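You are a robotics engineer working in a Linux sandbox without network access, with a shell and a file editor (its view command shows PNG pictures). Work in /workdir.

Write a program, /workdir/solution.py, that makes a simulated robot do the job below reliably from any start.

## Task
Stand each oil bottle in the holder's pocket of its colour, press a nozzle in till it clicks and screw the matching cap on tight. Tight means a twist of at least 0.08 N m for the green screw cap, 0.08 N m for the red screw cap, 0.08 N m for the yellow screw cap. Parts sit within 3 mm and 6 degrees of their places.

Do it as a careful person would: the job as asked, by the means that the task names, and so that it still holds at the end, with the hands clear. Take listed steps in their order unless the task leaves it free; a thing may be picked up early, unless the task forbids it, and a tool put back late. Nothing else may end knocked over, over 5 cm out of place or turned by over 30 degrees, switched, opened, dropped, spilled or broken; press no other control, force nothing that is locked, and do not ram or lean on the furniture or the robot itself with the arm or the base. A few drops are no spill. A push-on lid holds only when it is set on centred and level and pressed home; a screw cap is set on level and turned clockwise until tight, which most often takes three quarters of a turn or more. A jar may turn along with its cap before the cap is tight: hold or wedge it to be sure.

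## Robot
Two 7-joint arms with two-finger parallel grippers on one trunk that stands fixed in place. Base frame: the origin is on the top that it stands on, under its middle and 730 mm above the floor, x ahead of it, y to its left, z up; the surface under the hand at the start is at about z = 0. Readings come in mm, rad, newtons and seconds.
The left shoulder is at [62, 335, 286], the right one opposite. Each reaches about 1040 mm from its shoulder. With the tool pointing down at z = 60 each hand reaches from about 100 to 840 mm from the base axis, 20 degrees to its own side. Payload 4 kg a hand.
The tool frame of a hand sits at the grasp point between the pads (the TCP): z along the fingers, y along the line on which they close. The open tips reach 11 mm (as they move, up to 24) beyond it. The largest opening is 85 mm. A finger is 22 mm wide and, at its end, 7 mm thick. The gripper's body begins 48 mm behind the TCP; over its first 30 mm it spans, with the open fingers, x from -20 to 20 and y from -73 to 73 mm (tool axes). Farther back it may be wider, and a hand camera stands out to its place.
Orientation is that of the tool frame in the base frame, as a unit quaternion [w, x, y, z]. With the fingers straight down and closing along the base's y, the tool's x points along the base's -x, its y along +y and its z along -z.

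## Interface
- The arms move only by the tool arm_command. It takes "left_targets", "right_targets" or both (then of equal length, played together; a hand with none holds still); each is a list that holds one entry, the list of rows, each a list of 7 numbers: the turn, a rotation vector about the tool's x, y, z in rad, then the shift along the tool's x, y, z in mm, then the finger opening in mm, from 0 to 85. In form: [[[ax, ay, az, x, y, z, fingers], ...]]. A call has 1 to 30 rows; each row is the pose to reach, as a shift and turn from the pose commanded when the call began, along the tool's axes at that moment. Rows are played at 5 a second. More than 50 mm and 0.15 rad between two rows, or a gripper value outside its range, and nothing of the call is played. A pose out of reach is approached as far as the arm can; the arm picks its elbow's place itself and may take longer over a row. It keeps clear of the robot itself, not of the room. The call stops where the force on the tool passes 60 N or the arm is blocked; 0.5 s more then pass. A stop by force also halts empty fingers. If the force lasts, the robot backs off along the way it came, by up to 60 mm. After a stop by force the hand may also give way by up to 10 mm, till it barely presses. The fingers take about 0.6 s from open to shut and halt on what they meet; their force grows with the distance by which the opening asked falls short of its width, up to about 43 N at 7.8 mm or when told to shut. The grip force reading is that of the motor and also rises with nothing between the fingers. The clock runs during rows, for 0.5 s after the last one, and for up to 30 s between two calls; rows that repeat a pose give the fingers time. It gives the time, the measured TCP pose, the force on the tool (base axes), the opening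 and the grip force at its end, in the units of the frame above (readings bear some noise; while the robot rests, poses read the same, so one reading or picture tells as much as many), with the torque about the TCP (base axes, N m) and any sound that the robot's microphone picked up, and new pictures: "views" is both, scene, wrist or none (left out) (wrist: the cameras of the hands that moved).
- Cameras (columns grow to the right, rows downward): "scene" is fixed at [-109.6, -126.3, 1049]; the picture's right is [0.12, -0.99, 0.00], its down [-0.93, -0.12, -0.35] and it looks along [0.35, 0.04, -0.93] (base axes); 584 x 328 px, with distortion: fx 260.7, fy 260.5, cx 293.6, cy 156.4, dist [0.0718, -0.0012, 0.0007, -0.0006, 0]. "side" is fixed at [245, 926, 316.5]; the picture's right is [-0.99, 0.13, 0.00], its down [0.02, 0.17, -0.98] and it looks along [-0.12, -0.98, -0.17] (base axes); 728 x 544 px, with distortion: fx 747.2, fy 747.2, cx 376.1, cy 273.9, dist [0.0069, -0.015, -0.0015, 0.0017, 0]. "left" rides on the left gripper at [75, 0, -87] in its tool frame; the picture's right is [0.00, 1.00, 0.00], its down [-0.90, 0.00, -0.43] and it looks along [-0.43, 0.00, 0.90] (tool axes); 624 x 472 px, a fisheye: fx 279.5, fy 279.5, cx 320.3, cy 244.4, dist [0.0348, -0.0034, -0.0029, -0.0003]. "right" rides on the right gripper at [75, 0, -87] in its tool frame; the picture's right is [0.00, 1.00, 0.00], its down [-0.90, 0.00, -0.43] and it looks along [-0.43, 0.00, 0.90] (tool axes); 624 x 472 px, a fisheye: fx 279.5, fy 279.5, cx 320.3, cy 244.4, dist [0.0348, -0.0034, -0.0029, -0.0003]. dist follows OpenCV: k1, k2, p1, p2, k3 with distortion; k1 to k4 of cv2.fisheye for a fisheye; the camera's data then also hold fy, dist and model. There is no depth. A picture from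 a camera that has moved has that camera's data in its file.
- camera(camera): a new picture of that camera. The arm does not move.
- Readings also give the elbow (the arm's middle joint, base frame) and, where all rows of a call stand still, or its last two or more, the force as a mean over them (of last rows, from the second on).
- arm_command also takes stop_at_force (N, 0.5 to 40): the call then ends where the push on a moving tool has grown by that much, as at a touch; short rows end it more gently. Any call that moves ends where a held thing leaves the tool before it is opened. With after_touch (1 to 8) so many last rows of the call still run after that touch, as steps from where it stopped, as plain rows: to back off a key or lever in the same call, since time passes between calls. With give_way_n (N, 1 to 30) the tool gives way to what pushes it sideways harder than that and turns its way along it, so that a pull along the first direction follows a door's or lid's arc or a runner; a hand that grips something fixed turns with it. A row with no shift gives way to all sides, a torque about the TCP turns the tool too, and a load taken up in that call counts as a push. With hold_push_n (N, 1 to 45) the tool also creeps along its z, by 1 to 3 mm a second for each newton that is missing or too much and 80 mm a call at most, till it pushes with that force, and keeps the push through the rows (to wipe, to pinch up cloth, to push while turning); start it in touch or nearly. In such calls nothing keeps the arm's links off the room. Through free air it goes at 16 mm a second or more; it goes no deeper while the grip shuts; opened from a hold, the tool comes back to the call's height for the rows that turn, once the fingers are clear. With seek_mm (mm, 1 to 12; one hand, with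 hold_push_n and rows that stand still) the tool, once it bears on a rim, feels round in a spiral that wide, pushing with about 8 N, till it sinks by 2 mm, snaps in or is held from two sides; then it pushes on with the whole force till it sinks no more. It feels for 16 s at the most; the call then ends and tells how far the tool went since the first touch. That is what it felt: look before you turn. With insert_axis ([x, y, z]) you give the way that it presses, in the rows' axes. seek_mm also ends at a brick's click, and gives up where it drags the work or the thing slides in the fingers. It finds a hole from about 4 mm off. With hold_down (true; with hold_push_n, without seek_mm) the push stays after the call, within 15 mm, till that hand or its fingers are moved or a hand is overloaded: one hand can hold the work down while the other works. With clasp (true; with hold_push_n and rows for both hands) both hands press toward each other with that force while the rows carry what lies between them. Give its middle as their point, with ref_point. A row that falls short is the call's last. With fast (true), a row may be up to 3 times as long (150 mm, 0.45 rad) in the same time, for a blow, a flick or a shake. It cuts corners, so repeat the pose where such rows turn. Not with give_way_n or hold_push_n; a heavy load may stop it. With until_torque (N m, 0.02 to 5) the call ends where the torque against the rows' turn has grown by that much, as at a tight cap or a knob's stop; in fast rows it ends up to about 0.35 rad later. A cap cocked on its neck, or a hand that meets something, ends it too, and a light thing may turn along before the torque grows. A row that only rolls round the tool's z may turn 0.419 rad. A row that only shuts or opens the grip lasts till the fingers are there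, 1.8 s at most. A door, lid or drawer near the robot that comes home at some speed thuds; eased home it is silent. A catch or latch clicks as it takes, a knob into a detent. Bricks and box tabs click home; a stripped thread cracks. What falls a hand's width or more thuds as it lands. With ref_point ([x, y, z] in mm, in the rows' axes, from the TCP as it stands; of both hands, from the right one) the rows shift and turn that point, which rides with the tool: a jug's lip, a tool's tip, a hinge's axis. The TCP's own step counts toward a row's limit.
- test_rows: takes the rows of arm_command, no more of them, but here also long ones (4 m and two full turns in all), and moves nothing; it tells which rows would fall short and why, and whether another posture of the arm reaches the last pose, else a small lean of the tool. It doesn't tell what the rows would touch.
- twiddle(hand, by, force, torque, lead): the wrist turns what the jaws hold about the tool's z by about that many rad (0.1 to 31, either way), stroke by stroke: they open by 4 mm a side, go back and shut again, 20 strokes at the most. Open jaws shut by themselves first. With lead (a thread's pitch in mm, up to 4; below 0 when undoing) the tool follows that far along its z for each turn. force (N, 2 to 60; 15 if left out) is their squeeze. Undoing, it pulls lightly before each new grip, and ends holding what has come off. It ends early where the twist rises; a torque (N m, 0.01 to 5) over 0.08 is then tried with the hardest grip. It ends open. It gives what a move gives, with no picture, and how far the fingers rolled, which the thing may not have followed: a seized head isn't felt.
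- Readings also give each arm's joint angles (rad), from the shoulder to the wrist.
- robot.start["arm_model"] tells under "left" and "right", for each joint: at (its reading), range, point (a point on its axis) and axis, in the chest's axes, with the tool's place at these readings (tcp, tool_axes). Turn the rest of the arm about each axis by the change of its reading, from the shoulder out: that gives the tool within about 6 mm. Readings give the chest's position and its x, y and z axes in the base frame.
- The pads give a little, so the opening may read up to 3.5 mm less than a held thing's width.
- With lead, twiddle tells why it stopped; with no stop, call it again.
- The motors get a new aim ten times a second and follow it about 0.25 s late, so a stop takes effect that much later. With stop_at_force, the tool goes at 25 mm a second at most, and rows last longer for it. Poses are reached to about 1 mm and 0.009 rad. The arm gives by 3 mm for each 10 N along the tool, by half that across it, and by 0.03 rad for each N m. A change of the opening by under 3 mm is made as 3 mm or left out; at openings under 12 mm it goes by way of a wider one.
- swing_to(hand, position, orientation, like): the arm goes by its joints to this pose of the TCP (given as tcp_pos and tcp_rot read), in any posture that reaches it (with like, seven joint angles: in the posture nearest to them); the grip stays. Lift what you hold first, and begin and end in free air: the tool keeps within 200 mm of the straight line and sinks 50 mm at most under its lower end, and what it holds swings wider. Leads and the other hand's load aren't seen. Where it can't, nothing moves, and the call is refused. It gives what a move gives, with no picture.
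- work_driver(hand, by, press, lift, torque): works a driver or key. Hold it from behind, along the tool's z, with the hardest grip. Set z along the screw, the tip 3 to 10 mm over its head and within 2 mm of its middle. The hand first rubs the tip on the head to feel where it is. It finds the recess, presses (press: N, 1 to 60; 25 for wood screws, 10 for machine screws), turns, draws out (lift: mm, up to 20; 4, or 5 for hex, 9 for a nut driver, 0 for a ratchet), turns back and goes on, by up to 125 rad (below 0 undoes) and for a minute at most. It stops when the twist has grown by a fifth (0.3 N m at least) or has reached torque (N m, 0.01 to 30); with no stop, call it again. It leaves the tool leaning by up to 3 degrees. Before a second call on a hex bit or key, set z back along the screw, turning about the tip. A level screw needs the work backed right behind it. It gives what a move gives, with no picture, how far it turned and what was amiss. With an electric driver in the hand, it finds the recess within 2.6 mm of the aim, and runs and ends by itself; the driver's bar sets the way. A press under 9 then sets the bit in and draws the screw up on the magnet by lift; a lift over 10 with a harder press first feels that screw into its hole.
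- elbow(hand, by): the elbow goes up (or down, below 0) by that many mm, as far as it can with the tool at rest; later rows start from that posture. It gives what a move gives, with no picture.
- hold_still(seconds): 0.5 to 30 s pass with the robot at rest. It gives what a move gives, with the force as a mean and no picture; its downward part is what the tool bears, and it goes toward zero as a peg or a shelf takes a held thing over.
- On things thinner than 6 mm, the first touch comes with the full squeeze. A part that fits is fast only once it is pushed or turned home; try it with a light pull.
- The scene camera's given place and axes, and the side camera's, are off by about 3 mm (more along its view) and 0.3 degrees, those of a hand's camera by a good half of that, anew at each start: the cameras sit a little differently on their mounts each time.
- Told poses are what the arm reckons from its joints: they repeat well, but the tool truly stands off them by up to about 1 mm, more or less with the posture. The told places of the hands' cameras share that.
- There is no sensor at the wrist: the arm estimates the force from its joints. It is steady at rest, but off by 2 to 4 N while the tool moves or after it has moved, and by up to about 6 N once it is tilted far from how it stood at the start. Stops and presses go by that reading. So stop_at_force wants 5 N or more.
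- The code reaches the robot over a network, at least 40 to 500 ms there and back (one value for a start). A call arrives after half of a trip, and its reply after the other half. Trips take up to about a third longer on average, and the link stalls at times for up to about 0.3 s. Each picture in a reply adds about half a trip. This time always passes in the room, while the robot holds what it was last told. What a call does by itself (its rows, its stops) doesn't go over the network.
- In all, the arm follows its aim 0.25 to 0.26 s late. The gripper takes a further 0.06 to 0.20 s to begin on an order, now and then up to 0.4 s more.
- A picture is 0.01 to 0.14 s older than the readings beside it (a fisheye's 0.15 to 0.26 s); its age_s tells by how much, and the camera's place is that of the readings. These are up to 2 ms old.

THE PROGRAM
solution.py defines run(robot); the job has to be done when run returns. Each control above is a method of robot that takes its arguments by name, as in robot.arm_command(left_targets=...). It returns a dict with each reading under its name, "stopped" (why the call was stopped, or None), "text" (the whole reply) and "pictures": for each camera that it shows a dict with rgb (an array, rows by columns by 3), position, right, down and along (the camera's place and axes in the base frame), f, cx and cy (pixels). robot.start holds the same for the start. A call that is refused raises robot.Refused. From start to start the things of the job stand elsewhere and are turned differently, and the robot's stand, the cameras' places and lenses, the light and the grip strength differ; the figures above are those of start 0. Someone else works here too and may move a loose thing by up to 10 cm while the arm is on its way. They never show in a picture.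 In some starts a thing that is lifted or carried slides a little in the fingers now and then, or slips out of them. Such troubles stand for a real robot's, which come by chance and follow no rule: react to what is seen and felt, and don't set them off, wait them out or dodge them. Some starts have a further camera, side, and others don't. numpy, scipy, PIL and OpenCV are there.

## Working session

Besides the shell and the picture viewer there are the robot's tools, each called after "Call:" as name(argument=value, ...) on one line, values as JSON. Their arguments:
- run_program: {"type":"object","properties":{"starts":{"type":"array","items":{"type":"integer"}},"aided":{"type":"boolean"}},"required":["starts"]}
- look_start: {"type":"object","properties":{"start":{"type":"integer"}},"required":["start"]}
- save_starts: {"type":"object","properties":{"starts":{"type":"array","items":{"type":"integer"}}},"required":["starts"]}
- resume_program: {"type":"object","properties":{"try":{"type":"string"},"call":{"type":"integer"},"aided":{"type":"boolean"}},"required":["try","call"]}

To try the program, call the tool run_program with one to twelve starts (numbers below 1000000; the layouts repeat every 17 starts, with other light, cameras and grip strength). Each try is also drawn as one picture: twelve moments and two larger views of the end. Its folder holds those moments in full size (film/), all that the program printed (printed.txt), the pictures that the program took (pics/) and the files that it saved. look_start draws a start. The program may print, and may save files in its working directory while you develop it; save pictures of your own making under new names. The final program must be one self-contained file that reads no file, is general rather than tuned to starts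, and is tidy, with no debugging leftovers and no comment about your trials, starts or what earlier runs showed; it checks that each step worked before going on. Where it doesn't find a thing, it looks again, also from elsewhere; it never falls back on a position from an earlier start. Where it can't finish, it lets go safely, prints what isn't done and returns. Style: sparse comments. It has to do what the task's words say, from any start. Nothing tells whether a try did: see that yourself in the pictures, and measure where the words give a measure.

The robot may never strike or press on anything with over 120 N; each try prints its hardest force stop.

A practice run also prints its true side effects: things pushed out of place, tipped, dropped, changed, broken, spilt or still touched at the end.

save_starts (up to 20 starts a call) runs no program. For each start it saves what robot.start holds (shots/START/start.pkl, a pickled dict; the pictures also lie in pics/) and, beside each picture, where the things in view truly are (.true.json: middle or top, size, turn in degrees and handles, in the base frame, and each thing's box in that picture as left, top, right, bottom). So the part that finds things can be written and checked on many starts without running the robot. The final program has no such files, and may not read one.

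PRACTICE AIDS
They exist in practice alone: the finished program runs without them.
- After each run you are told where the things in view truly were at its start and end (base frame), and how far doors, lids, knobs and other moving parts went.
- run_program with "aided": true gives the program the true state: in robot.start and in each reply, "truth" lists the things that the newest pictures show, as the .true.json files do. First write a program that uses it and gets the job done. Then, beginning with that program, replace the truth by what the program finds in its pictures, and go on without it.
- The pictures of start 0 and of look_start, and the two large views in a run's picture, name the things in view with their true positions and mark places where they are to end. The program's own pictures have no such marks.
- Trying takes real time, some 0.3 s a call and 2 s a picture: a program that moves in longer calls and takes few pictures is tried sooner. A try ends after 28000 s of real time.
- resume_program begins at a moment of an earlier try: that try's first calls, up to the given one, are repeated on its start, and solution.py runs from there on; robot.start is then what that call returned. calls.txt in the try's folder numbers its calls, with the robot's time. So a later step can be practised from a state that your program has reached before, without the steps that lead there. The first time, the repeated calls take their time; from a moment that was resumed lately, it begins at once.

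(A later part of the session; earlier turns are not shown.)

```bash
cd /workdir && cat src/g_plan.py src/h_eyes.py
```

```text
# ---------------------------------------------------------------- planning

SAFE_HEIGHT = 160.0
STANDOFF = {"bottle": 70.0, "cap": 55.0, "nozzle": 55.0}
SWIVELS = (0.0, 0.4, -0.4, 0.8, -0.8, 1.2, -1.2)
# Along the axis of each part: the stretch that the pads can hold, and how low they may reach for it to go home.
GRIP_ZONE = {"bottle": (20, 86, 64), "cap": (0, 38, 9), "nozzle": (8, 18, 9)}

Grip = namedtuple("Grip", "T tool width cost direct")
Pick = namedtuple("Pick", "cost hand grip opening way high q")
Plan = namedtuple("Plan", "thing pick goal hover path target")


def back(T, by):
    return T @ pose((0, 0, -by))


def closing_frames(thing):
    """The part's pose, turned about its axis so that its y is a line on which the jaws may close."""
    if thing.kind == "bottle":
        frames = [(thing.T @ pose(R=turn(k * np.pi / 2 * Z)), 46.0 if k % 2 else 28.0, 2.0 * (k % 2)) for k in range(4)]
        return [f for f in frames if abs(f[0][2, 1]) < 0.2]
    width = 28.0 if thing.kind == "cap" else 18.0
    if abs(thing.axis[2]) > 0.9:
        return [(thing.T @ pose(R=turn(a * DEG * Z)), width, 0.0) for a in range(0, 360, 15)]
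    level = pose(thing.T[:3, 3], frame(np.cross(Z, thing.axis), thing.axis))
    rolls = (0, 15, -15, 30, -30) if thing.kind == "cap" else (0, 12, -12)
    return [(level @ pose(R=turn((roll + half) * DEG * Z)), width, abs(roll) / 8) for roll in rolls for half in (0, 180)]


def grips(thing, floor):
    """Ways to hold a part that rests at the height floor."""
    low, high, lowest = GRIP_ZONE[thing.kind]
    for T, width, cost in closing_frames(thing):
        tip, balls = tip_reach(width), hand_balls(width + 6)
        corners = np.array([(11, 0, tip), (-11, 0, tip), (-11, 0, tip - 37), (11, 0, tip - 37)])
        edge = np.linspace(corners, np.roll(corners, 1, 0), 60).reshape(-1, 3)
        for lean in range(-170, 181, 10):
            R = turn(lean * DEG * Y) @ downward()
            if (T[:3, :3] @ R)[2, 2] > -0.25:
                continue
            across, _, along = (edge @ R.T).T
            side, depth = -1 if lean > 0 else 1, 11.0 if thing.kind != "cap" else 11 + abs(np.sin(lean * DEG))
            shift = side * (depth - (side * across).max())
            if abs(T[2, 0]) > 0.5:
                room = (apply(T @ pose((shift, 0, 0), R), balls[:, :3])[:, 2] - balls[:, 3]).min() - floor - 1.8
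                shift, depth = shift + min(room, 0) / -T[2, 0], depth + min(room, 0) / abs(T[2, 0])
            if depth < 3.5:
                continue
            held = along[np.abs(across + shift) < 0.5]
            over_neck = along[np.abs(across + shift) < (5.5 if thing.kind == "nozzle" else 99)]
            for rise, direct in ((lowest - over_neck.min(), True), ((low + high - held.min() - held.max()) / 2, False)):
                contact = min(high, held.max() + rise) - max(low, held.min() + rise)
                if contact > 4 and (abs(lean) <= 80 if direct else thing.kind != "bottle" or not thing.upright):
                    tool = T @ pose((shift, 0, rise), R)
                    yield Grip(T, tool, width, cost + 8 / contact + 6 * (1 + tool[2, 2]), direct)


def rough_grips(thing, floor):
    """Ways to hold a small lying part askew, which will do to get it out of a corner."""
    points = apply(thing.T, np.vstack(SHAPES[thing.kind])) - thing.centre
    for skew in range(0, 360, 15):
        y = turn(skew * DEG * Z) @ unit(thing.axis * (1, 1, 0))
        width, middle = float(np.ceil(np.ptp(points @ y) / 2) * 2), ((points @ y).min() + (points @ y).max()) / 2
        for lean, offset in itertools.product(range(-45, 46, 15), (0, 6, -6)):
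            R = frame(y, -Z) @ turn(lean * DEG * Y)
            tip = np.append(thing.centre[:2], floor + 2 + 11 * abs(R[2, 0])) + middle * y + offset * np.cross(y, Z)
            across, _, along = (thing.centre - tip) @ R
            if abs(across) < 8.5 and along < -3:
                cost = 7 + 3 * abs(np.sin(2 * skew * DEG)) + abs(across) / 6 + 6 * (1 + R[2, 2])
                yield Grip(thing.T, back(pose(tip, R), tip_reach(width)), width, cost, False)


class Planner:
    """Finds grips, postures and paths that keep clear of everything known."""

    def __init__(self, body, scene):
        self.body, self.scene = body, scene
        self.last_hand, self.refused = None, []

    def postures(self, hand, tools, solids):
        """For each tool pose and swivel, the joint angles and what they cost; the cost is inf where they won't do."""
        arm = self.body.arms[hand]
        q = np.stack([arm.solve(tools, swivel) for swivel in SWIVELS], 1)
        cost, slack = np.full(q.shape[:2], np.inf), arm.slack(q)
        good = (slack > 0.08) & (q[..., 3] > 0.4)
        if good.any():
            gap = arm.link_clearance(q[good], solids + self.body.own_solids(hand, True)[1])
            cost[good] = np.where(gap > 12, 30 / np.maximum(gap, 1) + 0.25 / slack[good], np.inf)
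        return q, cost + np.abs(SWIVELS) + 0.5 * (hand != self.last_hand)

    def follows(self, hand, q, poses, solids):
        """The posture at the end of a path, or None if the arm can't go along it."""
        arm = self.body.arms[hand]
        postures = arm.follow(q, poses)
        if postures is not None and arm.link_clearance(postures, solids + self.body.own_solids(hand, True)[1]).min() > 8:
            return postures[-1]

    def gaps(self, hand, tools, opening, solids, offsets=(pose(),), shifts=(0 * Z,)):
        """Least gap of the hand at each of the tools, moved by offsets in its own axes and by shifts."""
        poses = np.stack([tools @ offset + np.pad(np.reshape(shift, (3, 1)), ((0, 1), (3, 0)))
                          for offset in offsets for shift in shifts])
        gaps = hand_clearance(poses.reshape(-1, 4, 4), hand_balls(opening), solids + self.body.own_solids(hand, True)[0], 12)
        return gaps.reshape(len(poses), -1).min(0) - 99 * (gaps.reshape(len(poses), -1) < 0).any(0)

    def way_up(self, hand, T, opening, solids):
        """A direction in which the hand can leave for the safe height, and its pose there."""
        balls = hand_balls(opening)
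        rise = max(SAFE_HEIGHT + 25 - (apply(T, balls[:, :3])[:, 2] - balls[:, 3]).min(), 1.0)
        ways = [Z, unit(Z - T[:3, 2]), -T[:3, 2]] + [unit(2 * Z + heading(a)) for a in np.arange(8) * np.pi / 4]
        least = min(self.gaps(hand, T[None], opening, solids)[0] - 1, 8)
        for way in ways:
            high = moved(T, way / max(way[2], 0.4) * rise)
            gaps = self.gaps(hand, between(T, high, 15), opening, solids)
            if way[2] > 0.4 and gaps.min() > least and gaps[-1] > 11:
                yield way / way[2], high

    def picks(self, thing, direct):
        """Ways to take a part from where it is, the easiest first."""
        scene, standoff = self.scene, STANDOFF[thing.kind]
        solids = scene.solids(thing)
        options = [g for g in grips(thing, scene.level(thing)) if g.direct or not direct]
        if not direct and thing.kind != "bottle" and abs(thing.axis[2]) < 0.5:
            options += rough_grips(thing, scene.level(thing))
        options = [g for g in options if not any(apart(g.tool, T)[0] < 8 and apart(g.tool, T)[1] < 0.2 for T in self.refused)]
        picks = []
        for hand, width in itertools.product(HANDS, {g.width for g in options}):
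            same = [g for g in options if g.width == width]
            tools = np.array([g.tool for g in same])
            q, cost = self.postures(hand, tools, solids)
            index = np.flatnonzero(np.isfinite(cost).any(1))
            if len(index):
                shut = self.gaps(hand, tools[index], width, solids, shifts=(0 * Z, 10 * Z, 20 * Z))
                offsets = [back(pose(), d) for d in np.linspace(0, standoff, 5)]
                plays = np.array([9.0, 6.0, 3.5])
                gaps = np.array([np.minimum(shut, self.gaps(hand, tools[index], width + 2 * play, solids, offsets))
                                 for play in plays])
                risk = np.where(gaps > 1.5, 12 / np.maximum(gaps, 1) + 10 / plays[:, None], np.inf)
                for i, risk, play in zip(index, risk.min(0), plays[risk.argmin(0)]):
                    picks += [Pick(same[i].cost + risk + cost[i, k], hand, same[i], width + 2 * play, None, None, q[i, k])
                              for k in np.argsort(cost[i])[:3] if np.isfinite(risk + cost[i, k])]
        return sorted(picks, key=lambda pick: pick.cost)

    def approach(self, thing, pick):
        """Completes a pick with the way down to it; also gives the posture at the grip."""
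        solids, before = self.scene.solids(thing), back(pick.grip.tool, STANDOFF[thing.kind])
        q = self.follows(pick.hand, pick.q, [pick.grip.tool], solids)
        for way, high in self.way_up(pick.hand, before, pick.opening, solids + thing.solids()) if q is not None else ():
            top = self.follows(pick.hand, q, through([pick.grip.tool, before, high], 40), solids)
            if top is not None:
                return pick._replace(way=way, high=high, q=top), q
        return None, None

    def drops(self, thing, pick, goals, hover, solids):
        """What it costs to let go of the part at each of the goals."""
        grip = pick.grip
        tools = goals @ inverse(grip.T) @ grip.tool
        cost = self.postures(pick.hand, tools, solids)[1].min(1)
        good = np.isfinite(cost)
        if good.any():
            gaps = np.minimum(self.gaps(pick.hand, tools[good], grip.width, solids, shifts=np.linspace(0, hover, 3)[:, None] * Z),
                              self.gaps(pick.hand, tools[good], grip.width + 12, solids,
                                        [back(pose(), d) for d in np.linspace(0, STANDOFF[thing.kind], 4)]))
            lowest = hand_clearance(tools[good], hand_balls(grip.width), [])
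            cost[good] += np.where((gaps > 4) & (lowest > 1.2), 30 / np.maximum(gaps, 1), np.inf)
        spin = length(turn_vector(grip.tool[:3, :3].T @ tools[:, :3, :3]))
        return cost + 6 * (1 + tools[:, 2, 2]) + 0.7 * spin

    def carry(self, thing, hand, q, start, way, held, width, goal, hover):
        """Tool poses that take a held part from a clear start to hover above its goal, or None."""
        solids, end = self.scene.solids(thing), goal @ inverse(held)
        over = moved(end, hover * Z)
        balls = np.vstack([hand_balls(width), thing_balls(thing.kind, held)])
        roomy = np.vstack([hand_balls(width), thing_balls(thing.kind, held) + (0, 0, 0, 8)])
        around = solids + self.body.own_solids(hand, True)[0]
        aside = unit(np.cross(Z, over[:3, 3] - start[:3, 3]))
        tries = 0
        for rise, detour in sorted(itertools.product((0, 45, 90, 135, 190, 250), (0, 70, -70, 150, -150)),
                                   key=lambda o: o[0] + 0.4 * abs(o[1])):
            a = moved(start, way * rise)
            b = moved(over, Z * max(12, a[2, 3] - over[2, 3]))
            middle = between(a, b, 1e9, 1e9)[0]
            middle[:3, :3] = a[:3, :3] @ turn(turn_vector(a[:3, :3].T @ b[:3, :3]) / 2)
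            middle[:3, 3] = (a[:3, 3] + b[:3, 3]) / 2 + detour * aside
            if hand_clearance(through([a, middle, b], 12, 0.05), roomy, around).min() < 9:
                continue
            if hand_clearance(through([start, a], 12), balls, around).min() < 1:
                continue
            path = through([start, a, middle, b, over], 30, 0.12)
            last = self.follows(hand, q, [*path, end, back(end, STANDOFF[thing.kind])], solids)
            if last is not None:
                return path
            tries += 1
            if tries > 2:
                break

    def transfer(self, thing, picks, goals_for, hover, target=None, accept=None, patience=25):
        """The easiest plan that takes a part to one of the goals that goals_for gives for a grip."""
        solids = self.scene.solids(thing)
        if target in self.scene.bottles:
            solids = self.scene.solids(thing, target, *self.scene.riders(target)) + target.solids()[:1]
        options, known = [], {}
        for pick in picks:
            key = (pick.hand, (inverse(pick.grip.T) @ pick.grip.tool).round(1).tobytes(), pick.grip.T.round(2).tobytes())
            if len(options) > 40 and pick.cost > picks[0].cost + 4:
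                break
            if key not in known:
                goals = np.array(goals_for(pick.grip))
                known[key] = goals, self.drops(thing, pick, goals, hover, solids)
            goals, costs = known[key]
            options += [(pick.cost + costs[k] + 0.5 * n, pick, goals[k])
                        for n, k in enumerate(np.argsort(costs)[:8]) if np.isfinite(costs[k])]
        approaches, failures = {}, {}
        while options and patience:
            _, pick, goal = options.pop(int(np.argmin([cost + failures.get(id(p.grip), 0) for cost, p, _ in options])))
            if id(pick) not in approaches:
                approaches[id(pick)] = self.approach(thing, pick)
            (full, q), grip = approaches[id(pick)], pick.grip
            failures[id(grip)] = failures.get(id(grip), 0) + 0.7
            if full is not None:
                patience -= 1
                start = back(grip.tool, STANDOFF[thing.kind])
                q = self.follows(pick.hand, q, [moved(grip.tool, 15 * Z), start], solids)
                held = inverse(grip.tool) @ grip.T
                path = None if q is None else self.carry(thing, pick.hand, q, start, full.way, held, grip.width, goal, hover)
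                if path is not None and (accept is None or accept(goal)):
                    return Plan(thing, full, goal, hover, path, target)

    def target(self, thing):
        """What takes a part, or None if that isn't ready for it."""
        scene = self.scene
        if thing.kind == "bottle":
            return scene.holder
        if thing.kind == "nozzle":
            return next((b for b in scene.bottles if b.done and not scene.riders(b)), None)
        return next((b for b in scene.bottles if b.colour == thing.colour and any(n.done for n in scene.riders(b))), None)

    def home(self, thing, target):
        """A plan that takes a part to its place in one go."""
        if thing.kind == "bottle":
            seat, hover = self.scene.pocket(thing.colour), HOLDER_HEIGHT - POCKET_FLOOR + 16
        else:
            rise, hover = (CAP_LOOSE, 44.0) if thing.kind == "cap" else (NOZZLE_HOME, 22.0)
            seat = target.T @ pose(rise * Z)

        def goals(grip):
            spins = range(0, 360, 15) if thing.kind != "bottle" else (0, 180) if grip.width < 40 else (90, 270)
            return [seat @ pose(R=turn(spin * DEG * Z)) for spin in spins]

        return self.transfer(thing, self.picks(thing, True), goals, hover, target)

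    def from_above(self, bottle, level, opening):
        """A hand and its posture well above a bottle, from which it can go down to a level and turn freely."""
        body, solids = self.body, self.scene.solids(bottle, *self.scene.riders(bottle))
        tools = np.array([pose(np.append(bottle.centre[:2], level), downward(a * DEG)) for a in range(0, 360, 30)])
        options = []
        for hand in HANDS:
            q, cost = self.postures(hand, tools, solids)
            cost += 0.3 * np.abs(q - body.joints(hand)).max(-1) + np.abs(q[..., 6]) / 2
            cost += length(bottle.centre - body.arms[hand].shoulder) / 150
            cost += 40 / np.maximum(self.gaps(hand, tools, opening, solids), 0.1)[:, None]
            options += [(cost[i, k], hand, tools[i], q[i, k]) for i, k in np.argwhere(np.isfinite(cost))]
        for _, hand, tool, q in sorted(options, key=lambda option: option[0])[:12]:
            high = pose(np.append(tool[:2, 3], SAFE_HEIGHT + 65), tool[:3, :3])
            q = self.follows(hand, q, [tool, *between(tool, high)], solids)
            if q is not None:
                return hand, q
        raise Trouble(f"no hand can reach the top of the {bottle}")

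    def free_spots(self, thing):
        """Roomy places on the table, not far from a part and from the holder."""
        scene = self.scene
        points = np.stack(np.meshgrid(np.arange(120, 640, 20.0), np.arange(-400, 500, 20.0), [12.0]), -1).reshape(-1, 1, 3)
        solids = scene.solids(thing) + MAST + [s for arm in self.body.arms.values() for s in arm.column]
        tall = [s for s in solids if s.corners()[:, 2].max() > 90]
        room = np.minimum(clearance(points, 0, solids, 75), clearance(points + 70 * Z, 0, tall, 200) / 1.6)
        points = points[:, 0]
        worth = room - 0.04 * length(points - thing.centre) - 0.06 * length(points - scene.holder.centre)
        worth[(room < 32) | (length(points - thing.centre) < 25) | ~scene.on_table(points)] = -np.inf
        spots = []
        while len(spots) < 4 and np.isfinite(worth.max()):
            spots.append(points[worth.argmax()])
            worth[length(points - spots[-1]) < 90] = -np.inf
        return spots

    def aside(self, thing, handy):
        """A plan that puts a part down elsewhere, at a pose that handy approves of."""
        spots, before = self.free_spots(thing), thing.T

        def goals(grip):
            rests = [np.eye(3)]
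            if abs(thing.axis[2]) < 0.5 and thing.kind != "bottle":
                rests = [grip.T[:3, :3]]
            elif not thing.upright:
                rests += [turn(side * np.pi / 2 * Y) for side in (1, -1)]
            return [resting(thing.kind, spot, turn(a * DEG * Z) @ R) for spot in spots for R in rests for a in range(0, 360, 30)]

        def accept(goal):
            thing.T = goal
            try:
                return handy(thing)
            finally:
                thing.T = before

        return self.transfer(thing, self.picks(thing, False), goals, 15.0, accept=accept) if spots else None


# ---------------------------------------------------------------- looking about

def other_hand(hand):
    return HANDS[hand == "left"]


class Scout:
    """Takes pictures, and takes the empty hands to where they are needed."""

    def __init__(self, body, scene, planner):
        self.body, self.scene, self.planner = body, scene, planner
        self.first_views = {camera: [] for camera in ("scene", *HANDS)}
        self.tints, self.errors, self.visited = {}, {}, []

    def view(self, camera, picture):
        body, screens = self.body, MAST[:3]
        for hand, arm in body.arms.items():
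            links = arm.link_solids(body.joints(hand), body.opening[hand])
            own = links[:2] + finger_solids(body.tool(hand), min(body.width(hand), OPEN))
            screens = screens + arm.column + (own if hand == camera else links)
        view = View(picture, body.tool(camera) if camera in HANDS else None, screens)
        first, fresh = self.first_views[camera], [view]
        if len(first) < 5 and (camera == "scene" or body.width(camera) > OPEN - 1) or not first:
            first.append(view)
            fresh, self.tints[camera] = first, table_tint(first)
            if camera in HANDS:
                self.errors[camera] = camera_error(first) if body.width(camera) > OPEN - 1 else np.zeros(3)
        for each in fresh:
            each.gauge(self.tints[camera], self.scene.solids())
            if camera in HANDS:
                each.eye = each.told + each.tool[:3, :3] @ self.errors[camera]
        return view

    def picture(self, camera):
        self.body.call("hold_still", seconds=0.5)
        return self.view(camera, self.body.call("camera", camera=camera)["pictures"][camera])

    def look(self, camera):
        view = self.picture(camera)
        self.scene.follow(view)
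        return view

    def ceiling(self):
        """The height above which nothing that is unknown or that someone has moved can stand."""
        return 275.0 if any(thing.T is None and not thing.absent for thing in self.scene.fixtures[:2]) else SAFE_HEIGHT - 25

    def rise(self, hand):
        body, solids = self.body, self.scene.solids(self.scene.held)
        T, balls = body.aim[hand], hand_balls(body.opening[hand])
        if hand_clearance(T[None], balls, [], -self.ceiling())[0] > 20:
            return
        ways = [way for way, _ in self.planner.way_up(hand, T, body.opening[hand], solids)] or [-T[:3, 2], Z]
        lift = self.ceiling() + 45 - (apply(T, balls[:, :3])[:, 2] - balls[:, 3]).min()
        for way in ways:
            goal = moved(T, way / max(way[2], 0.4) * lift)
            if body.can_follow(hand, between(T, goal)) or way is ways[-1]:
                body.go(hand, goal)
                return

    def travel(self, hand, q):
        """Parks the other arm and swings this one, both above everything."""
        solids = self.scene.solids(self.scene.held) + [slab(self.ceiling())]
        for each in HANDS:
            self.rise(each)
        self.body.park(other_hand(hand), solids)
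        self.body.swing(hand, q, solids)
        self.planner.last_hand = hand

    def park(self):
        for hand in HANDS:
            self.rise(hand)
        for hand in sorted(HANDS, key=lambda hand: hand != self.planner.last_hand):
            self.body.park(hand, self.scene.solids() + [slab(self.ceiling())])

    def visit(self, points, weights, facing=None, without=None):
        """Takes a picture from where the points show best, and, where given, from the sides that they face."""
        body, planner, solids = self.body, self.planner, self.scene.solids()
        heights = (330,) if self.ceiling() > 200 else (195, 260, 330)
        tools = np.array([pose(p, downward(a * np.pi / 4)) for a in range(8)
                          for p in itertools.product(range(90, 760, 70), range(-450, 560, 70), heights)])
        cameras = tools @ CAMERA_IN_TOOL

        def worth(cameras):
            rays = points - cameras[:, None, :3, 3]
            value = weights * ramp(280 / length(rays), 0.4, 0.75 if len(points) > 50 else 1.3)
            if facing is not None:
                value = value * ramp(-(unit(rays) * facing).sum(-1), 0.2, 0.65)
            x, y, z = np.moveaxis(unit(rays) @ cameras[:, :3, :3], -1, 0)
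            return value * (z > 0.6) * (y > -0.7) * (y < np.where(np.abs(x) < 0.22, 0.45, 0.1))

        value = worth(cameras).sum(1)
        for eye in self.visited[-6:]:
            value *= 0.3 + 0.7 * ramp(length(cameras[:, :3, 3] - eye), 40, 160)
        index = np.argsort(-value)[:500]
        options = []
        for hand in HANDS:
            q, cost = planner.postures(hand, tools[index], solids + [slab(self.ceiling())])
            cost += 0.3 * np.abs(q - body.joints(hand)).max(-1)
            clear = np.isfinite(cost).any(1) & (planner.gaps(hand, tools[index], OPEN, solids) > 25)
            for i in np.flatnonzero(clear)[:40]:
                k, view, j = np.nanargmin(cost[i]), copy.copy(self.first_views[hand][0]), index[i]
                view.eye, view.R = cameras[j, :3, 3], cameras[j, :3, :3].T
                view.screens = MAST[:3] + finger_solids(tools[j], OPEN) + [s for arm in body.arms.values() for s in arm.column]
                all_ = worth(cameras[j, None])[0]
                share = all_ @ view.sees(points, self.scene.solids(without)) / max(all_.sum(), 1e-9)
                options.append((value[j] * share / (12 + cost[i, k]), hand, j, q[i, k]))
        for _, hand, j, q in sorted(options, key=lambda option: -option[0])[:5]:
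            q = planner.follows(hand, q, [tools[j]], solids)
            if q is not None:
                self.visited.append(cameras[j, :3, 3])
                self.rise(hand)
                if body.opening[hand] < OPEN:
                    body.jaws(hand, OPEN)
                self.travel(hand, q)
                return self.look(hand)
        raise Trouble("no place to look from")

    def search(self, views, looks=10):
        """Looks from more and more places until all things are found."""
        scene, points = self.scene, TABLE_POINTS[::7] + 12 * Z
        for look in range(looks + 1):
            scene.find(views)
            missing = scene.missing()
            if look >= 5:
                for thing in set(missing) & set(scene.fixtures) - {scene.holder}:
                    thing.absent = True
            if not missing or look == looks:
                return
            middle = (300, 0, 0) if scene.holder.T is None else scene.holder.centre
            centres = [middle if thing.last is None else thing.last[:3, 3] for thing in missing]
            spread = [300 if thing.last is None else 110 + 40 * look for thing in missing]
            weights = sum(np.exp(-0.5 * (length(points - c) / s) ** 2) for c, s in zip(centres, spread))
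            weights *= clearance(points[:, None], 0, scene.solids()) > 0
            for view in views:
                weights *= 1 - 0.85 * view.sees(points, scene.solids()) * ramp(view.scale(points), 0.4, 0.65) * view.trust
            views = views + [self.visit(points, weights)]

    def survey(self):
        scene = self.scene
        for hand in HANDS:
            self.view(hand, self.body.robot.start["pictures"][hand])
        self.park()
        views = [self.picture(camera) for camera in ("scene", *HANDS)]
        self.search(views)
        views = [view for first in self.first_views.values() for view in first]
        for _ in range(4):
            if scene.holder.T is not None and scene.pockets is None:
                scene.read_labels(views)
            if scene.holder.T is not None and scene.pockets is None:
                sides = np.array([(x, y, 20) for x in (-POCKET_PITCH, 0, POCKET_PITCH) for y in (-38, 38)])
                facing = np.sign(sides[:, 1:2]) * scene.holder.T[:3, 1]
                weights = sum(np.maximum((unit(v.eye - scene.holder.centre) * facing).sum(1), 0) * v.trust for v in views)
                views.append(self.visit(apply(scene.holder.T, sides), 1 / (0.5 + weights), facing))

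    def inspect(self, thing):
        """Has a closer look at a part as long as it isn't plain which way it points."""
        for _ in range(3):
            if thing.T is None:
                return
            if thing.kind == "cap" and thing.evidence < 0.7:
                facing = np.array([-thing.axis, thing.axis])
                self.visit(thing.centre + 22 * facing, np.ones(2), facing, thing)
            elif max([view.scale(thing.centre) for view in thing.views], default=0) < 0.6:
                self.visit(thing.centre[None], np.ones(1), without=thing)
```

```bash
cd /workdir && cat src/i_job.py; cat dbg_tail.py; cat vv.py
```

```text
# ---------------------------------------------------------------- the job

TWIST, PITCH = 0.2, 3.0
PATIENCE = 8


class Job:
    def __init__(self, robot):
        self.body, self.scene = Body(robot), Scene()
        self.planner = Planner(self.body, self.scene)
        self.scout = Scout(self.body, self.scene, self.planner)

    def lower(self, hand, end, beyond=5.0):
        """Goes down until the hand meets something; tells how far above the end that was."""
        body = self.body
        for _ in range(4):
            before = body.tool(hand)[2, 3]
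            arrived = body.go(hand, moved(end, -beyond * Z), step=4, stop_at_force=6)
            left = body.tool(hand)[2, 3] - end[2, 3]
            if arrived or left < 7 or before - body.tool(hand)[2, 3] < 2.5:
                break
        dbg("lower", round(left, 1))  #DBG
        return left

    def feel(self, hand):
        """Feels round for the opening that the held part should go into."""
        body = self.body
        body.play(hand, [body.aim[hand]] * 10, hold_push_n=12, seek_mm=4, insert_axis=(-body.aim[hand][2, :3]).tolist())

    def push(self, hand, limit):
        """Pushes down, harder and harder, until something clicks; tells how far the hand sank."""
        body = self.body
        start, rest = body.tool(hand), body.force(hand)[2]
        for _ in range(12):
            if self.clicked() or body.force(hand)[2] - rest > limit:
                break
            if not body.play(hand, [moved(body.aim[hand], -2.2 * Z)] * 3):
                break
        sunk = start[2, 3] - body.tool(hand)[2, 3]
        body.go(hand, pose(body.tool(hand)[:3, 3], start[:3, :3]))
        dbg("push", round(sunk, 1), self.clicked())  #DBG
        return sunk

    def clicked(self):
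        return "snap" in self.body.sounds or "click" in self.body.sounds

    def keep_hold(self, hand):
        """Makes sure that the part is still between the fingers."""
        thing = self.scene.held
        if self.body.width(hand) < 3:
            thing.T, self.scene.held = self.body.tool(hand), None
            thing.lose()
            self.body.call("hold_still", seconds=3.0)
            raise Trouble(f"the {thing} slipped out of the {hand} hand")

    def let_go(self, plan, T):
        body, hand = self.body, plan.pick.hand
        body.jaws(hand, plan.pick.grip.width + 12)
        plan.thing.T, plan.thing.views, self.scene.held = T, [], None
        body.go(hand, back(body.aim[hand], STANDOFF[plan.thing.kind]), step=15)

    def take(self, plan):
        """Grips a part and lifts it; gives the pose in which the hand took it."""
        body, scene, scout = self.body, self.scene, self.scout
        thing, pick = plan.thing, plan.pick
        hand, standoff = pick.hand, STANDOFF[thing.kind]
        planned = {other: other.T for other in scene.parts if other.T is not None}

        def corrected():
            for other, T in planned.items():
                if other.T is None or apart(other.T, T)[0] > 8 or other is thing and apart(other.T, T)[1] > 0.3:
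                    raise Trouble(f"the {other} is not where it was")
            return thing.T @ inverse(planned[thing]) @ pick.grip.tool

        scout.travel(hand, pick.q)
        scout.look(hand)
        tool = corrected()
        body.opening[hand] = pick.opening
        path = through([body.aim[hand], pick.high, back(tool, standoff)], 30)
        if not body.can_follow(hand, np.concatenate([path, through([path[-1], tool, path[-1]]), plan.path])):
            self.planner.refused.append(pick.grip.tool)
            raise Trouble(f"the {hand} arm can't make that move")
        if not body.play(hand, path):
            raise Trouble(f"the {hand} hand was stopped on its way")
        view = scout.look(hand)
        corrected()
        close = max((scene.fit([view], thing, thing.T, 3, known) for known in (False, True)), key=lambda f: f.score)
        dbg("close", thing, round(close.score, 2), round(close.seen, 2), (close.T - thing.T)[:3, 3].round(1), (close.T - planned[thing])[:3, 3].round(1))  #DBG
        if close.score > SURE and close.seen > 0.4:
            thing.T = close.T
        tool = corrected()
        body.must_go(hand, back(tool, standoff))
        for _ in range(2):
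            if body.go(hand, tool, step=5, stop_at_force=8) or apart(body.tool(hand), tool)[0] < 2.5:
                body.jaws(hand, 0)
                break
        dbg("width", body.width(hand), pick.grip.width)  #DBG
        if abs(body.width(hand) - pick.grip.width) > (3.5 if plan.target else 0.6 * pick.grip.width) or body.opening[hand]:
            body.jaws(hand, pick.opening)
            body.go(hand, back(tool, standoff), step=15)
            thing.lose()
            raise Trouble(f"the {hand} hand missed the {thing}")
        scene.held = thing
        return tool

    def in_hand(self, hand, thing, held):
        """Measures how a part sits in the fingers, starting from how it should."""
        view = self.scout.picture(hand)
        model, axes = model_of(thing.kind, "any" if thing.kind == "nozzle" else thing.colour), view.tool[:3, :3].T
        f = fit([view], model, view.tool @ held, self.scene.solids(thing), axes[::2], axes[1:2], 6)
        dbg_hand(self, view, thing, held, f)  #DBG
        return f._replace(T=inverse(view.tool) @ f.T)

    def put_back(self, plan, tool):
        """Takes a part back the way it came and leaves it where it lay."""
        body, hand = self.body, plan.pick.hand
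        trail = [moved(tool, 15 * Z), back(tool, STANDOFF[plan.thing.kind]), *plan.path]
        nearest = min(range(len(trail)), key=lambda k: np.dot(apart(trail[k], body.aim[hand]), (1, 200)))
        body.go(hand, *trail[nearest::-1], step=20)
        self.keep_hold(hand)
        self.lower(hand, tool, 1.0)
        self.let_go(plan, plan.thing.T)
        self.scout.look(hand)

    def move(self, plan):
        """Carries out a plan; a part that doesn't go in is put back."""
        body, thing, hand = self.body, plan.thing, plan.pick.hand
        dbg("=====", thing, hand, "to", plan.target, "tilts", *(round(np.arccos(-T[2, 2].clip(-1, 1)) / DEG) for T in (plan.pick.grip.tool, plan.path[-1])))  #DBG
        tool = self.take(plan)
        held = inverse(plan.pick.grip.tool) @ plan.pick.grip.T
        try:
            self.in_hand(hand, thing, held)  #DBG
            for poses in (through([tool, moved(tool, 15 * Z), back(plan.pick.grip.tool, STANDOFF[thing.kind])], 15), plan.path):
                arrived = body.play(hand, poses)
                self.keep_hold(hand)
                if not arrived:
                    raise Trouble(f"the {hand} hand was stopped with the {thing}")
                self.in_hand(hand, thing, held)  #DBG
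            end = plan.goal @ inverse(held)
            body.sounds = ""
            place = {"bottle": self.stand, "nozzle": self.plug, "cap": self.set_on}[thing.kind]
            (place if plan.target else self.set_down)(plan, end)
        except Trouble:
            if self.scene.held:
                self.keep_hold(hand)
                if apart(body.aim[hand], plan.goal @ inverse(held))[0] < plan.hover + 10:
                    body.go(hand, moved(body.aim[hand], Z * max(plan.path[-1][2, 3] - body.aim[hand][2, 3], 1)), step=10)
                self.put_back(plan, tool)
            raise

    def set_down(self, plan, end):
        self.lower(plan.pick.hand, end, 2.0)
        self.keep_hold(plan.pick.hand)
        self.let_go(plan, plan.goal)
        self.scout.look(plan.pick.hand)

    def insert(self, plan, end, slack):
        """Lowers a part into or over its seat, and feels for the way where it catches on an edge."""
        hand = plan.pick.hand
        for _ in range(3):
            left = self.lower(hand, end)
            self.keep_hold(hand)
            if left < slack:
                return
            if plan.thing.kind == "cap" and left > 25:
                plan.thing.T, plan.thing.evidence = plan.thing.T @ pose(Z * CAP_HEIGHT, turn(np.pi * Y)), 1.0
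                raise Trouble(f"the {plan.thing} is upside down")
            self.feel(hand)
            end = pose(np.append(self.body.aim[hand][:2, 3], end[2, 3]), end[:3, :3])
        raise Trouble(f"the {plan.thing} won't go in")

    def stand(self, plan, end):
        bottle, hand = plan.thing, plan.pick.hand
        self.insert(plan, end, 12)
        self.let_go(plan, plan.goal)
        bottle.seat = plan.target
        self.scout.look(hand)

    def plug(self, plan, end):
        body, nozzle, hand = self.body, plan.thing, plan.pick.hand
        self.insert(plan, end, 11)
        if self.push(hand, 16) < 1.5 and not self.clicked():
            self.feel(hand)
        self.keep_hold(hand)
        self.push(hand, 40)
        if not self.clicked() and body.tool(hand)[2, 3] - end[2, 3] > 4:
            raise Trouble(f"the {nozzle} won't go in")
        self.let_go(plan, plan.goal)
        nozzle.seat, nozzle.done, plan.target.views = plan.target, self.clicked(), []
        self.scout.look(hand)

    def set_on(self, plan, end):
        self.insert(plan, end, 5)
        self.let_go(plan, plan.goal)
        plan.thing.seat, plan.target.views = plan.target, []
        self.scout.look(plan.pick.hand)

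    def hover(self, bottle, level, opening):
        """Brings a hand straight over a bottle; gives the hand and its pose at that level."""
        body = self.body
        hand, q = self.planner.from_above(bottle, level, opening)
        self.scout.travel(hand, q)
        if body.opening[hand] < 40:
            body.jaws(hand, 45)
        self.scout.look(hand)
        body.jaws(hand, opening)
        return hand, pose(np.append(bottle.centre[:2], level), body.aim[hand][:3, :3])

    def confirm(self, bottle):
        """Makes sure that a bottle stands in its pocket."""
        for _ in range(2):
            if not bottle.views:
                self.scout.visit(apply(bottle.T, [BOTTLE_HEIGHT * Z]), np.ones(1), without=bottle)
        if not bottle.views or length(bottle.T[:3, 3] - self.scene.pocket(bottle.colour)[:3, 3]) > 7:
            bottle.lose()
            raise Trouble(f"the {bottle} is not in its pocket")
        bottle.done = True

    def press(self, nozzle):
        """Presses a nozzle home with the tips of the shut fingers."""
        body, bottle = self.body, nozzle.seat
        hand, end = self.hover(bottle, bottle.T[2, 3] + NOZZLE_HOME + NOZZLE_HEIGHT + tip_reach(0), 0)
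        body.sounds = ""
        body.must_go(hand, moved(end, 20 * Z))
        left = self.lower(hand, end, 7.0)
        if left > -4:
            left -= self.push(hand, 46)
        body.go(hand, moved(end, 30 * Z), step=10)
        bottle.views = []
        if left < -4:
            nozzle.lose()
            raise Trouble(f"the nozzle is not on the {bottle}")
        if not self.clicked() and (left > 1.5 or nozzle.failures < 3):
            raise Trouble(f"the nozzle on the {bottle} did not click")
        nozzle.done = True

    def twiddle(self, hand, by):
        """Turns the cap under the hand; tells how far, and whether the twist asked for was reached."""
        body = self.body
        reply = body.call("twiddle", hand=hand, by=by, force=20, torque=TWIST, lead=PITCH * np.sign(by))
        body.aim[hand], body.opening[hand] = body.tool(hand), body.width(hand)
        return abs(reply["fingers rolled"]), "torque asked" in (reply["stopped"] or "")

    def screw(self, cap):
        """Turns a cap until it is tight, then feels whether it has gone all the way down."""
        body, bottle = self.body, cap.seat
        hand, grip = self.hover(bottle, bottle.T[2, 3] + CAP_LOOSE + CAP_HEIGHT, 44)
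        body.must_go(hand, moved(grip, 32 * Z))
        if self.lower(hand, grip, 0.0) > 4:
            raise Trouble(f"the fingers don't pass the {cap}")
        body.jaws(hand, 0)
        width = body.width(hand)
        body.jaws(hand, 38)
        if abs(width - 28) > 4:
            cap.lose()
            raise Trouble(f"the {cap} is not on its bottle")
        tight = False
        for by in (14, 3, 3, 3):
            rolled, stopped = self.twiddle(hand, by)
            tight = stopped and rolled < 0.8
            if tight:
                break
        touch = pose(np.append(grip[:2, 3], bottle.T[2, 3] + CAP_TIGHT + CAP_HEIGHT + tip_reach(0)), body.aim[hand][:3, :3])
        body.must_go(hand, moved(touch, 16 * Z), step=15)
        body.jaws(hand, 0)
        proud = self.lower(hand, touch)
        body.go(hand, moved(touch, 25 * Z), step=10)
        if not tight or abs(proud) > 2.5:
            raise Trouble(f"the {cap} is not yet tight")
        cap.T, cap.done = bottle.T @ pose(CAP_TIGHT * Z), True

    def look_again(self):
        """Finds whatever has gone missing."""
        scene, scout = self.scene, self.scout
        scout.rise(self.planner.last_hand or HANDS[0])
        views = [scout.look(self.planner.last_hand or HANDS[0])]
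        scene.find(views)
        if scene.missing():
            scout.park()
            scout.search(views + [scout.picture("scene")])
        for thing in scene.missing():
            thing.absent = True

    def choose(self, parts):
        """A plan that takes one of the parts home or, failing that, makes this easier."""
        planner, scene = self.planner, self.scene
        for part in parts:
            plan = planner.home(part, planner.target(part))
            if plan:
                return plan
        for part in parts:
            plan = planner.aside(part, lambda thing: planner.home(thing, planner.target(thing)))
            if plan:
                return plan
        for part in parts:
            near = [other for other in scene.parts if other is not part and other.T is not None and not other.seat]
            for other in sorted(near, key=lambda other: length(other.centre - part.centre))[:3]:
                plan = planner.aside(other, lambda _: planner.picks(part, False)) if length(other.centre - part.centre) < 130 else None
                if plan:
                    return plan

    def clear_holder(self):
        """Moves away parts that would be out of reach once the bottles stand in the holder."""
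        scene, planner = self.scene, self.planner
        future = [s for bottle in scene.bottles for s in bottle.solids(scene.pocket(bottle.colour))]
        future += [s for cap in scene.caps for s in cap.solids(scene.pocket(cap.colour) @ pose(CAP_TIGHT * Z))]

        def handy(part):
            scene.expected = future
            try:
                return any(planner.approach(part, pick)[0] for pick in planner.picks(part, False)[:6] if pick.cost < 9)
            finally:
                scene.expected = []

        for part in scene.nozzles + scene.caps:
            if part.T is not None and part.failures < 3 and clearance(part.centre[None, None], 0, future, 150)[0] < 110:
                if not handy(part):
                    self.part = part
                    self.scout.inspect(part)
                    plan = planner.aside(part, handy) if part.T is not None else None
                    if plan:
                        self.move(plan)
                        return True
        return False

    def advance(self):
        """Does the next thing that needs doing; tells whether there was one."""
        scene, planner = self.scene, self.planner
        if scene.missing():
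            self.look_again()
        if not any(bottle.seat for bottle in scene.bottles) and self.clear_holder():
            return True
        for group, finish in ((scene.bottles, self.confirm), (scene.nozzles, self.press), (scene.caps, self.screw)):
            parts = [p for p in group if not p.done and p.T is not None and p.failures < PATIENCE]
            parts = sorted((p for p in parts if p.seat or planner.target(p)), key=lambda p: (not p.seat, p.failures))
            if not parts:
                continue
            self.part = parts[0]
            if parts[0].seat:
                finish(parts[0])
                return True
            for part in parts:
                self.scout.inspect(part)
            if not scene.missing():
                plan = self.choose(parts)
                if plan is None:
                    parts[0].lose()
                    parts[0].failures += 2
                    raise Trouble(f"no way to take the {parts[0]}")
                self.part = plan.thing
                self.move(plan)
            return True
        return False

    def work(self):
        scene = self.scene
        self.scout.survey()
        for thing in scene.missing():
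            thing.absent = True
        if scene.pockets is None:
            raise Trouble("the holder and its labels were not found")
        for _ in range(80):
            self.part = None
            try:
                if not self.advance():
                    return
            except Trouble as trouble:
                print(f"{trouble}; trying again")
                if self.part:
                    self.part.failures += 1

    def unfinished(self):
        scene = self.scene
        for bottle in scene.bottles:
            done = {part.kind for part in scene.riders(bottle) + [bottle] if part.done}
            for kind, step in (("bottle", "is not in its pocket"), ("nozzle", "has no nozzle clicked in"),
                               ("cap", "has no cap screwed tight")):
                if kind not in done:
                    yield f"the {bottle} {step}"


def run(robot):
    job = Job(robot)
    dbg_begin(job)  #DBG
    for step in (job.work, job.scout.park):
        try:
            step()
        except Trouble as trouble:
            print(trouble)
        except Exception: dbg_crash()  #DBG
    left = list(job.unfinished())
    print("Not done: " + "; ".join(left) if left else "All three bottles are in place, plugged and capped.")
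    dbg_end(job)  #DBG
import pickle as _pickle, time as _time
_DBG = {"log": [], "n": 0, "t0": _time.time()}


def dbg_call(body, name, arguments, r):
    _DBG["n"] += 1
    hand = arguments.get("hand") or next((h for h in HANDS if h + "_targets" in arguments), None)
    opts = {k: v for k, v in arguments.items() if not k.endswith("_targets") and k not in ("hand", "position", "orientation", "like")}
    extra = {k: v for k, v in r.items() if not k.startswith(("left_", "right_", "chest", "stopped")) and k not in ("text", "t", "truth", "pictures") and "joints allow" not in k}
    if hand and name != 'camera':
        more = ""
        if name == "swing_to":
            more = f" dq {np.abs(body.joints(hand) - arguments['like']).max():.2f}"
        T = body.tool(hand)
        print(f"  .[{_DBG['n']}] t{r['t']} {name} {hand} {opts or ''} p{r[hand + '_tcp_pos']} tilt{np.degrees(np.arccos(np.clip(-T[2, 2], -1, 1))):.0f} F{r[hand + '_force']} w{r[hand + '_gripper_width']}/{r[hand + '_gripper_force']}{more} {(r['stopped'] or '')[:70]} {extra or ''}")
    _DBG["log"].append({k: v for k, v in (body.reading | {"pictures": {}} | r).items() if k != "text" and k != "arm_model"} | {"call": name, "hand": hand})


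def dbg(*a):
    print("  #", *a)


def dbg_save(start):
    for r in [start] + _DBG["log"]:
        for p in r.get("pictures", {}).values():
            if "rgb" in p and not isinstance(p["rgb"], bytes):
                p["rgb"] = cv2.imencode(".png", p["rgb"])[1].tobytes()
    _pickle.dump([start] + _DBG["log"], open("log.pkl", "wb"))


import sys as _sys, traceback as _tb
_NAMES = {"amla": "green", "hibiscus": "red", "sesame": "yellow"}


def dbg_begin(job):
    _DBG["out"], _DBG["start"] = _sys.stdout, dict(job.body.robot.start)
    _sys.stdout = open("out.txt", "w", buffering=1)
    np.set_printoptions(suppress=True, precision=2)


def dbg_crash():
    _tb.print_exc(file=_sys.stdout)


def dbg_truth(body, thing, near):
    ts = [t for t in body.reading.get("truth") or [] if thing.kind in t["name"] and "stand" not in t["name"]
          and thing.colour in (t["name"].split()[0], _NAMES.get(t["name"].split()[0]))]
    return min(ts, key=lambda t: length(t["centre"] - near), default=None)


def dbg_hand(job, view, thing, held, f):
    mid = Z * height(thing.kind) / 2
    inv = inverse(view.tool)
    c0, c1 = apply(held, mid), apply(inv @ f.T, mid)
    rot = turn_vector((inv @ f.T)[:3, :3] @ held[:3, :3].T)[1] / DEG
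    t = dbg_truth(job.body, thing, apply(view.tool, c0))
    tr = "" if t is None else f"TRUE {(apply(inv, t['centre']) - c0).round(1)} tilt {t['tilt']} (expected {np.arccos(np.clip((view.tool @ held)[2, 2], -1, 1)) / DEG:.0f})"
    dbg("hand", thing, "fit", (c1 - c0).round(1), round(rot, 1), round(f.score, 2), round(f.seen, 2), tr)
    _DBG["log"][-1]["held"] = (thing.kind, thing.colour, held, t)


def dbg_end(job):
    _sys.stdout.close()
    _sys.stdout = _DBG["out"]
    dbg_save(_DBG["start"])
    lines = [l.strip() for l in open("out.txt") if not l.startswith("  ")]
    print(" | ".join(lines)[-600:], f"| real {_time.time() - _DBG['t0']:.0f}")
# dev: build Views from logs
import glob,sys,time
exec(''.join(open(f).read() for f in sorted(glob.glob('/workdir/src/*.py'))))
def dbg(*a): print('  #',*a)
def dbg_call(*a): pass
import dv
np.set_printoptions(precision=2,suppress=True,linewidth=200)
CAL={}
class FakeRobot:
    class Refused(Exception): pass
    def __init__(s,start): s.start=start
def views_of(L,skip_start=True):
    b=Body(FakeRobot(L[0])); out=[]
    for r in L[1 if skip_start else 0:]:
        b.reading={**b.reading,**r}
        for name,p in r.get('pictures',{}).items():
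            scr=list(MAST[:3])
            for h in HANDS:
                A=b.arms[h]; ls=A.link_solids(b.joints(h),b.width(h))
                scr+=A.column+(ls if h!=name else ls[:2]+finger_solids(b.tool(h),min(b.width(h),85)))
            v=View(p,b.tool(name) if name in HANDS else None,scr); v.name=name; v.width=b.width(name) if name in HANDS else 0; v.truth=r.get('truth'); out.append(v)
    for n in set(v.name for v in out):
        vs=[v for v in out if v.name==n]; t=table_tint(vs[:5])
        for v in vs: v.gauge(t,[])
        if n in HANDS:
            e=camera_error([v for v in vs if v.width>84][:5]); CAL[n]=e
            for v in vs: v.eye=v.told+v.tool[:3,:3]@e
    return out
def show(v,items,sc=3,pad=25,solids=(),box=None,g=1):
    im=v.rgb[...,::-1]
    if g!=1: im=(255*(im/255.)**g).astype(np.uint8)
    C=[c for m,T in items for c in contour(v,m,T,solids)[0]]
    P=np.vstack([v.project(c[0]) for c in C]+[np.zeros((0,2))])
    if box is None:
        if not len(P): return np.zeros((10,10,3),np.uint8)
        x0,y0=np.maximum(P.min(0)-pad,0).astype(int); x1,y1=(P.max(0)+pad).astype(int)
    else: x0,y0,x1,y1=box
    im=cv2.resize(im[y0:y1,x0:x1],None,fx=sc,fy=sc,interpolation=cv2.INTER_CUBIC)
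    for p in P: cv2.circle(im,tuple(np.round(((p-(x0,y0)+.5)*sc-.5)*16).astype(int)),12,(255,0,255),-1,cv2.LINE_AA,4)
    return im
def truthT(kind,c,yaw):
    return standing(c,yaw*DEG)
def tagged(run):
    L=dv.load(run); vs=views_of(L,False); ks=[k for k,r in enumerate(L) for _ in r.get('pictures',{})]
    for v,k in zip(vs,ks): v.k=k
    return L,vs
def true_scene(s):
    sc=Scene()
    for k,c,p,y in dv.layout(s):
        if k in('leaflet','carton','holder','stand'): next(t for t in sc.fixtures if t.kind==k).T=standing(p,y*DEG)
    sc.pockets=dict(green=-85,red=0,yellow=85); return sc
```

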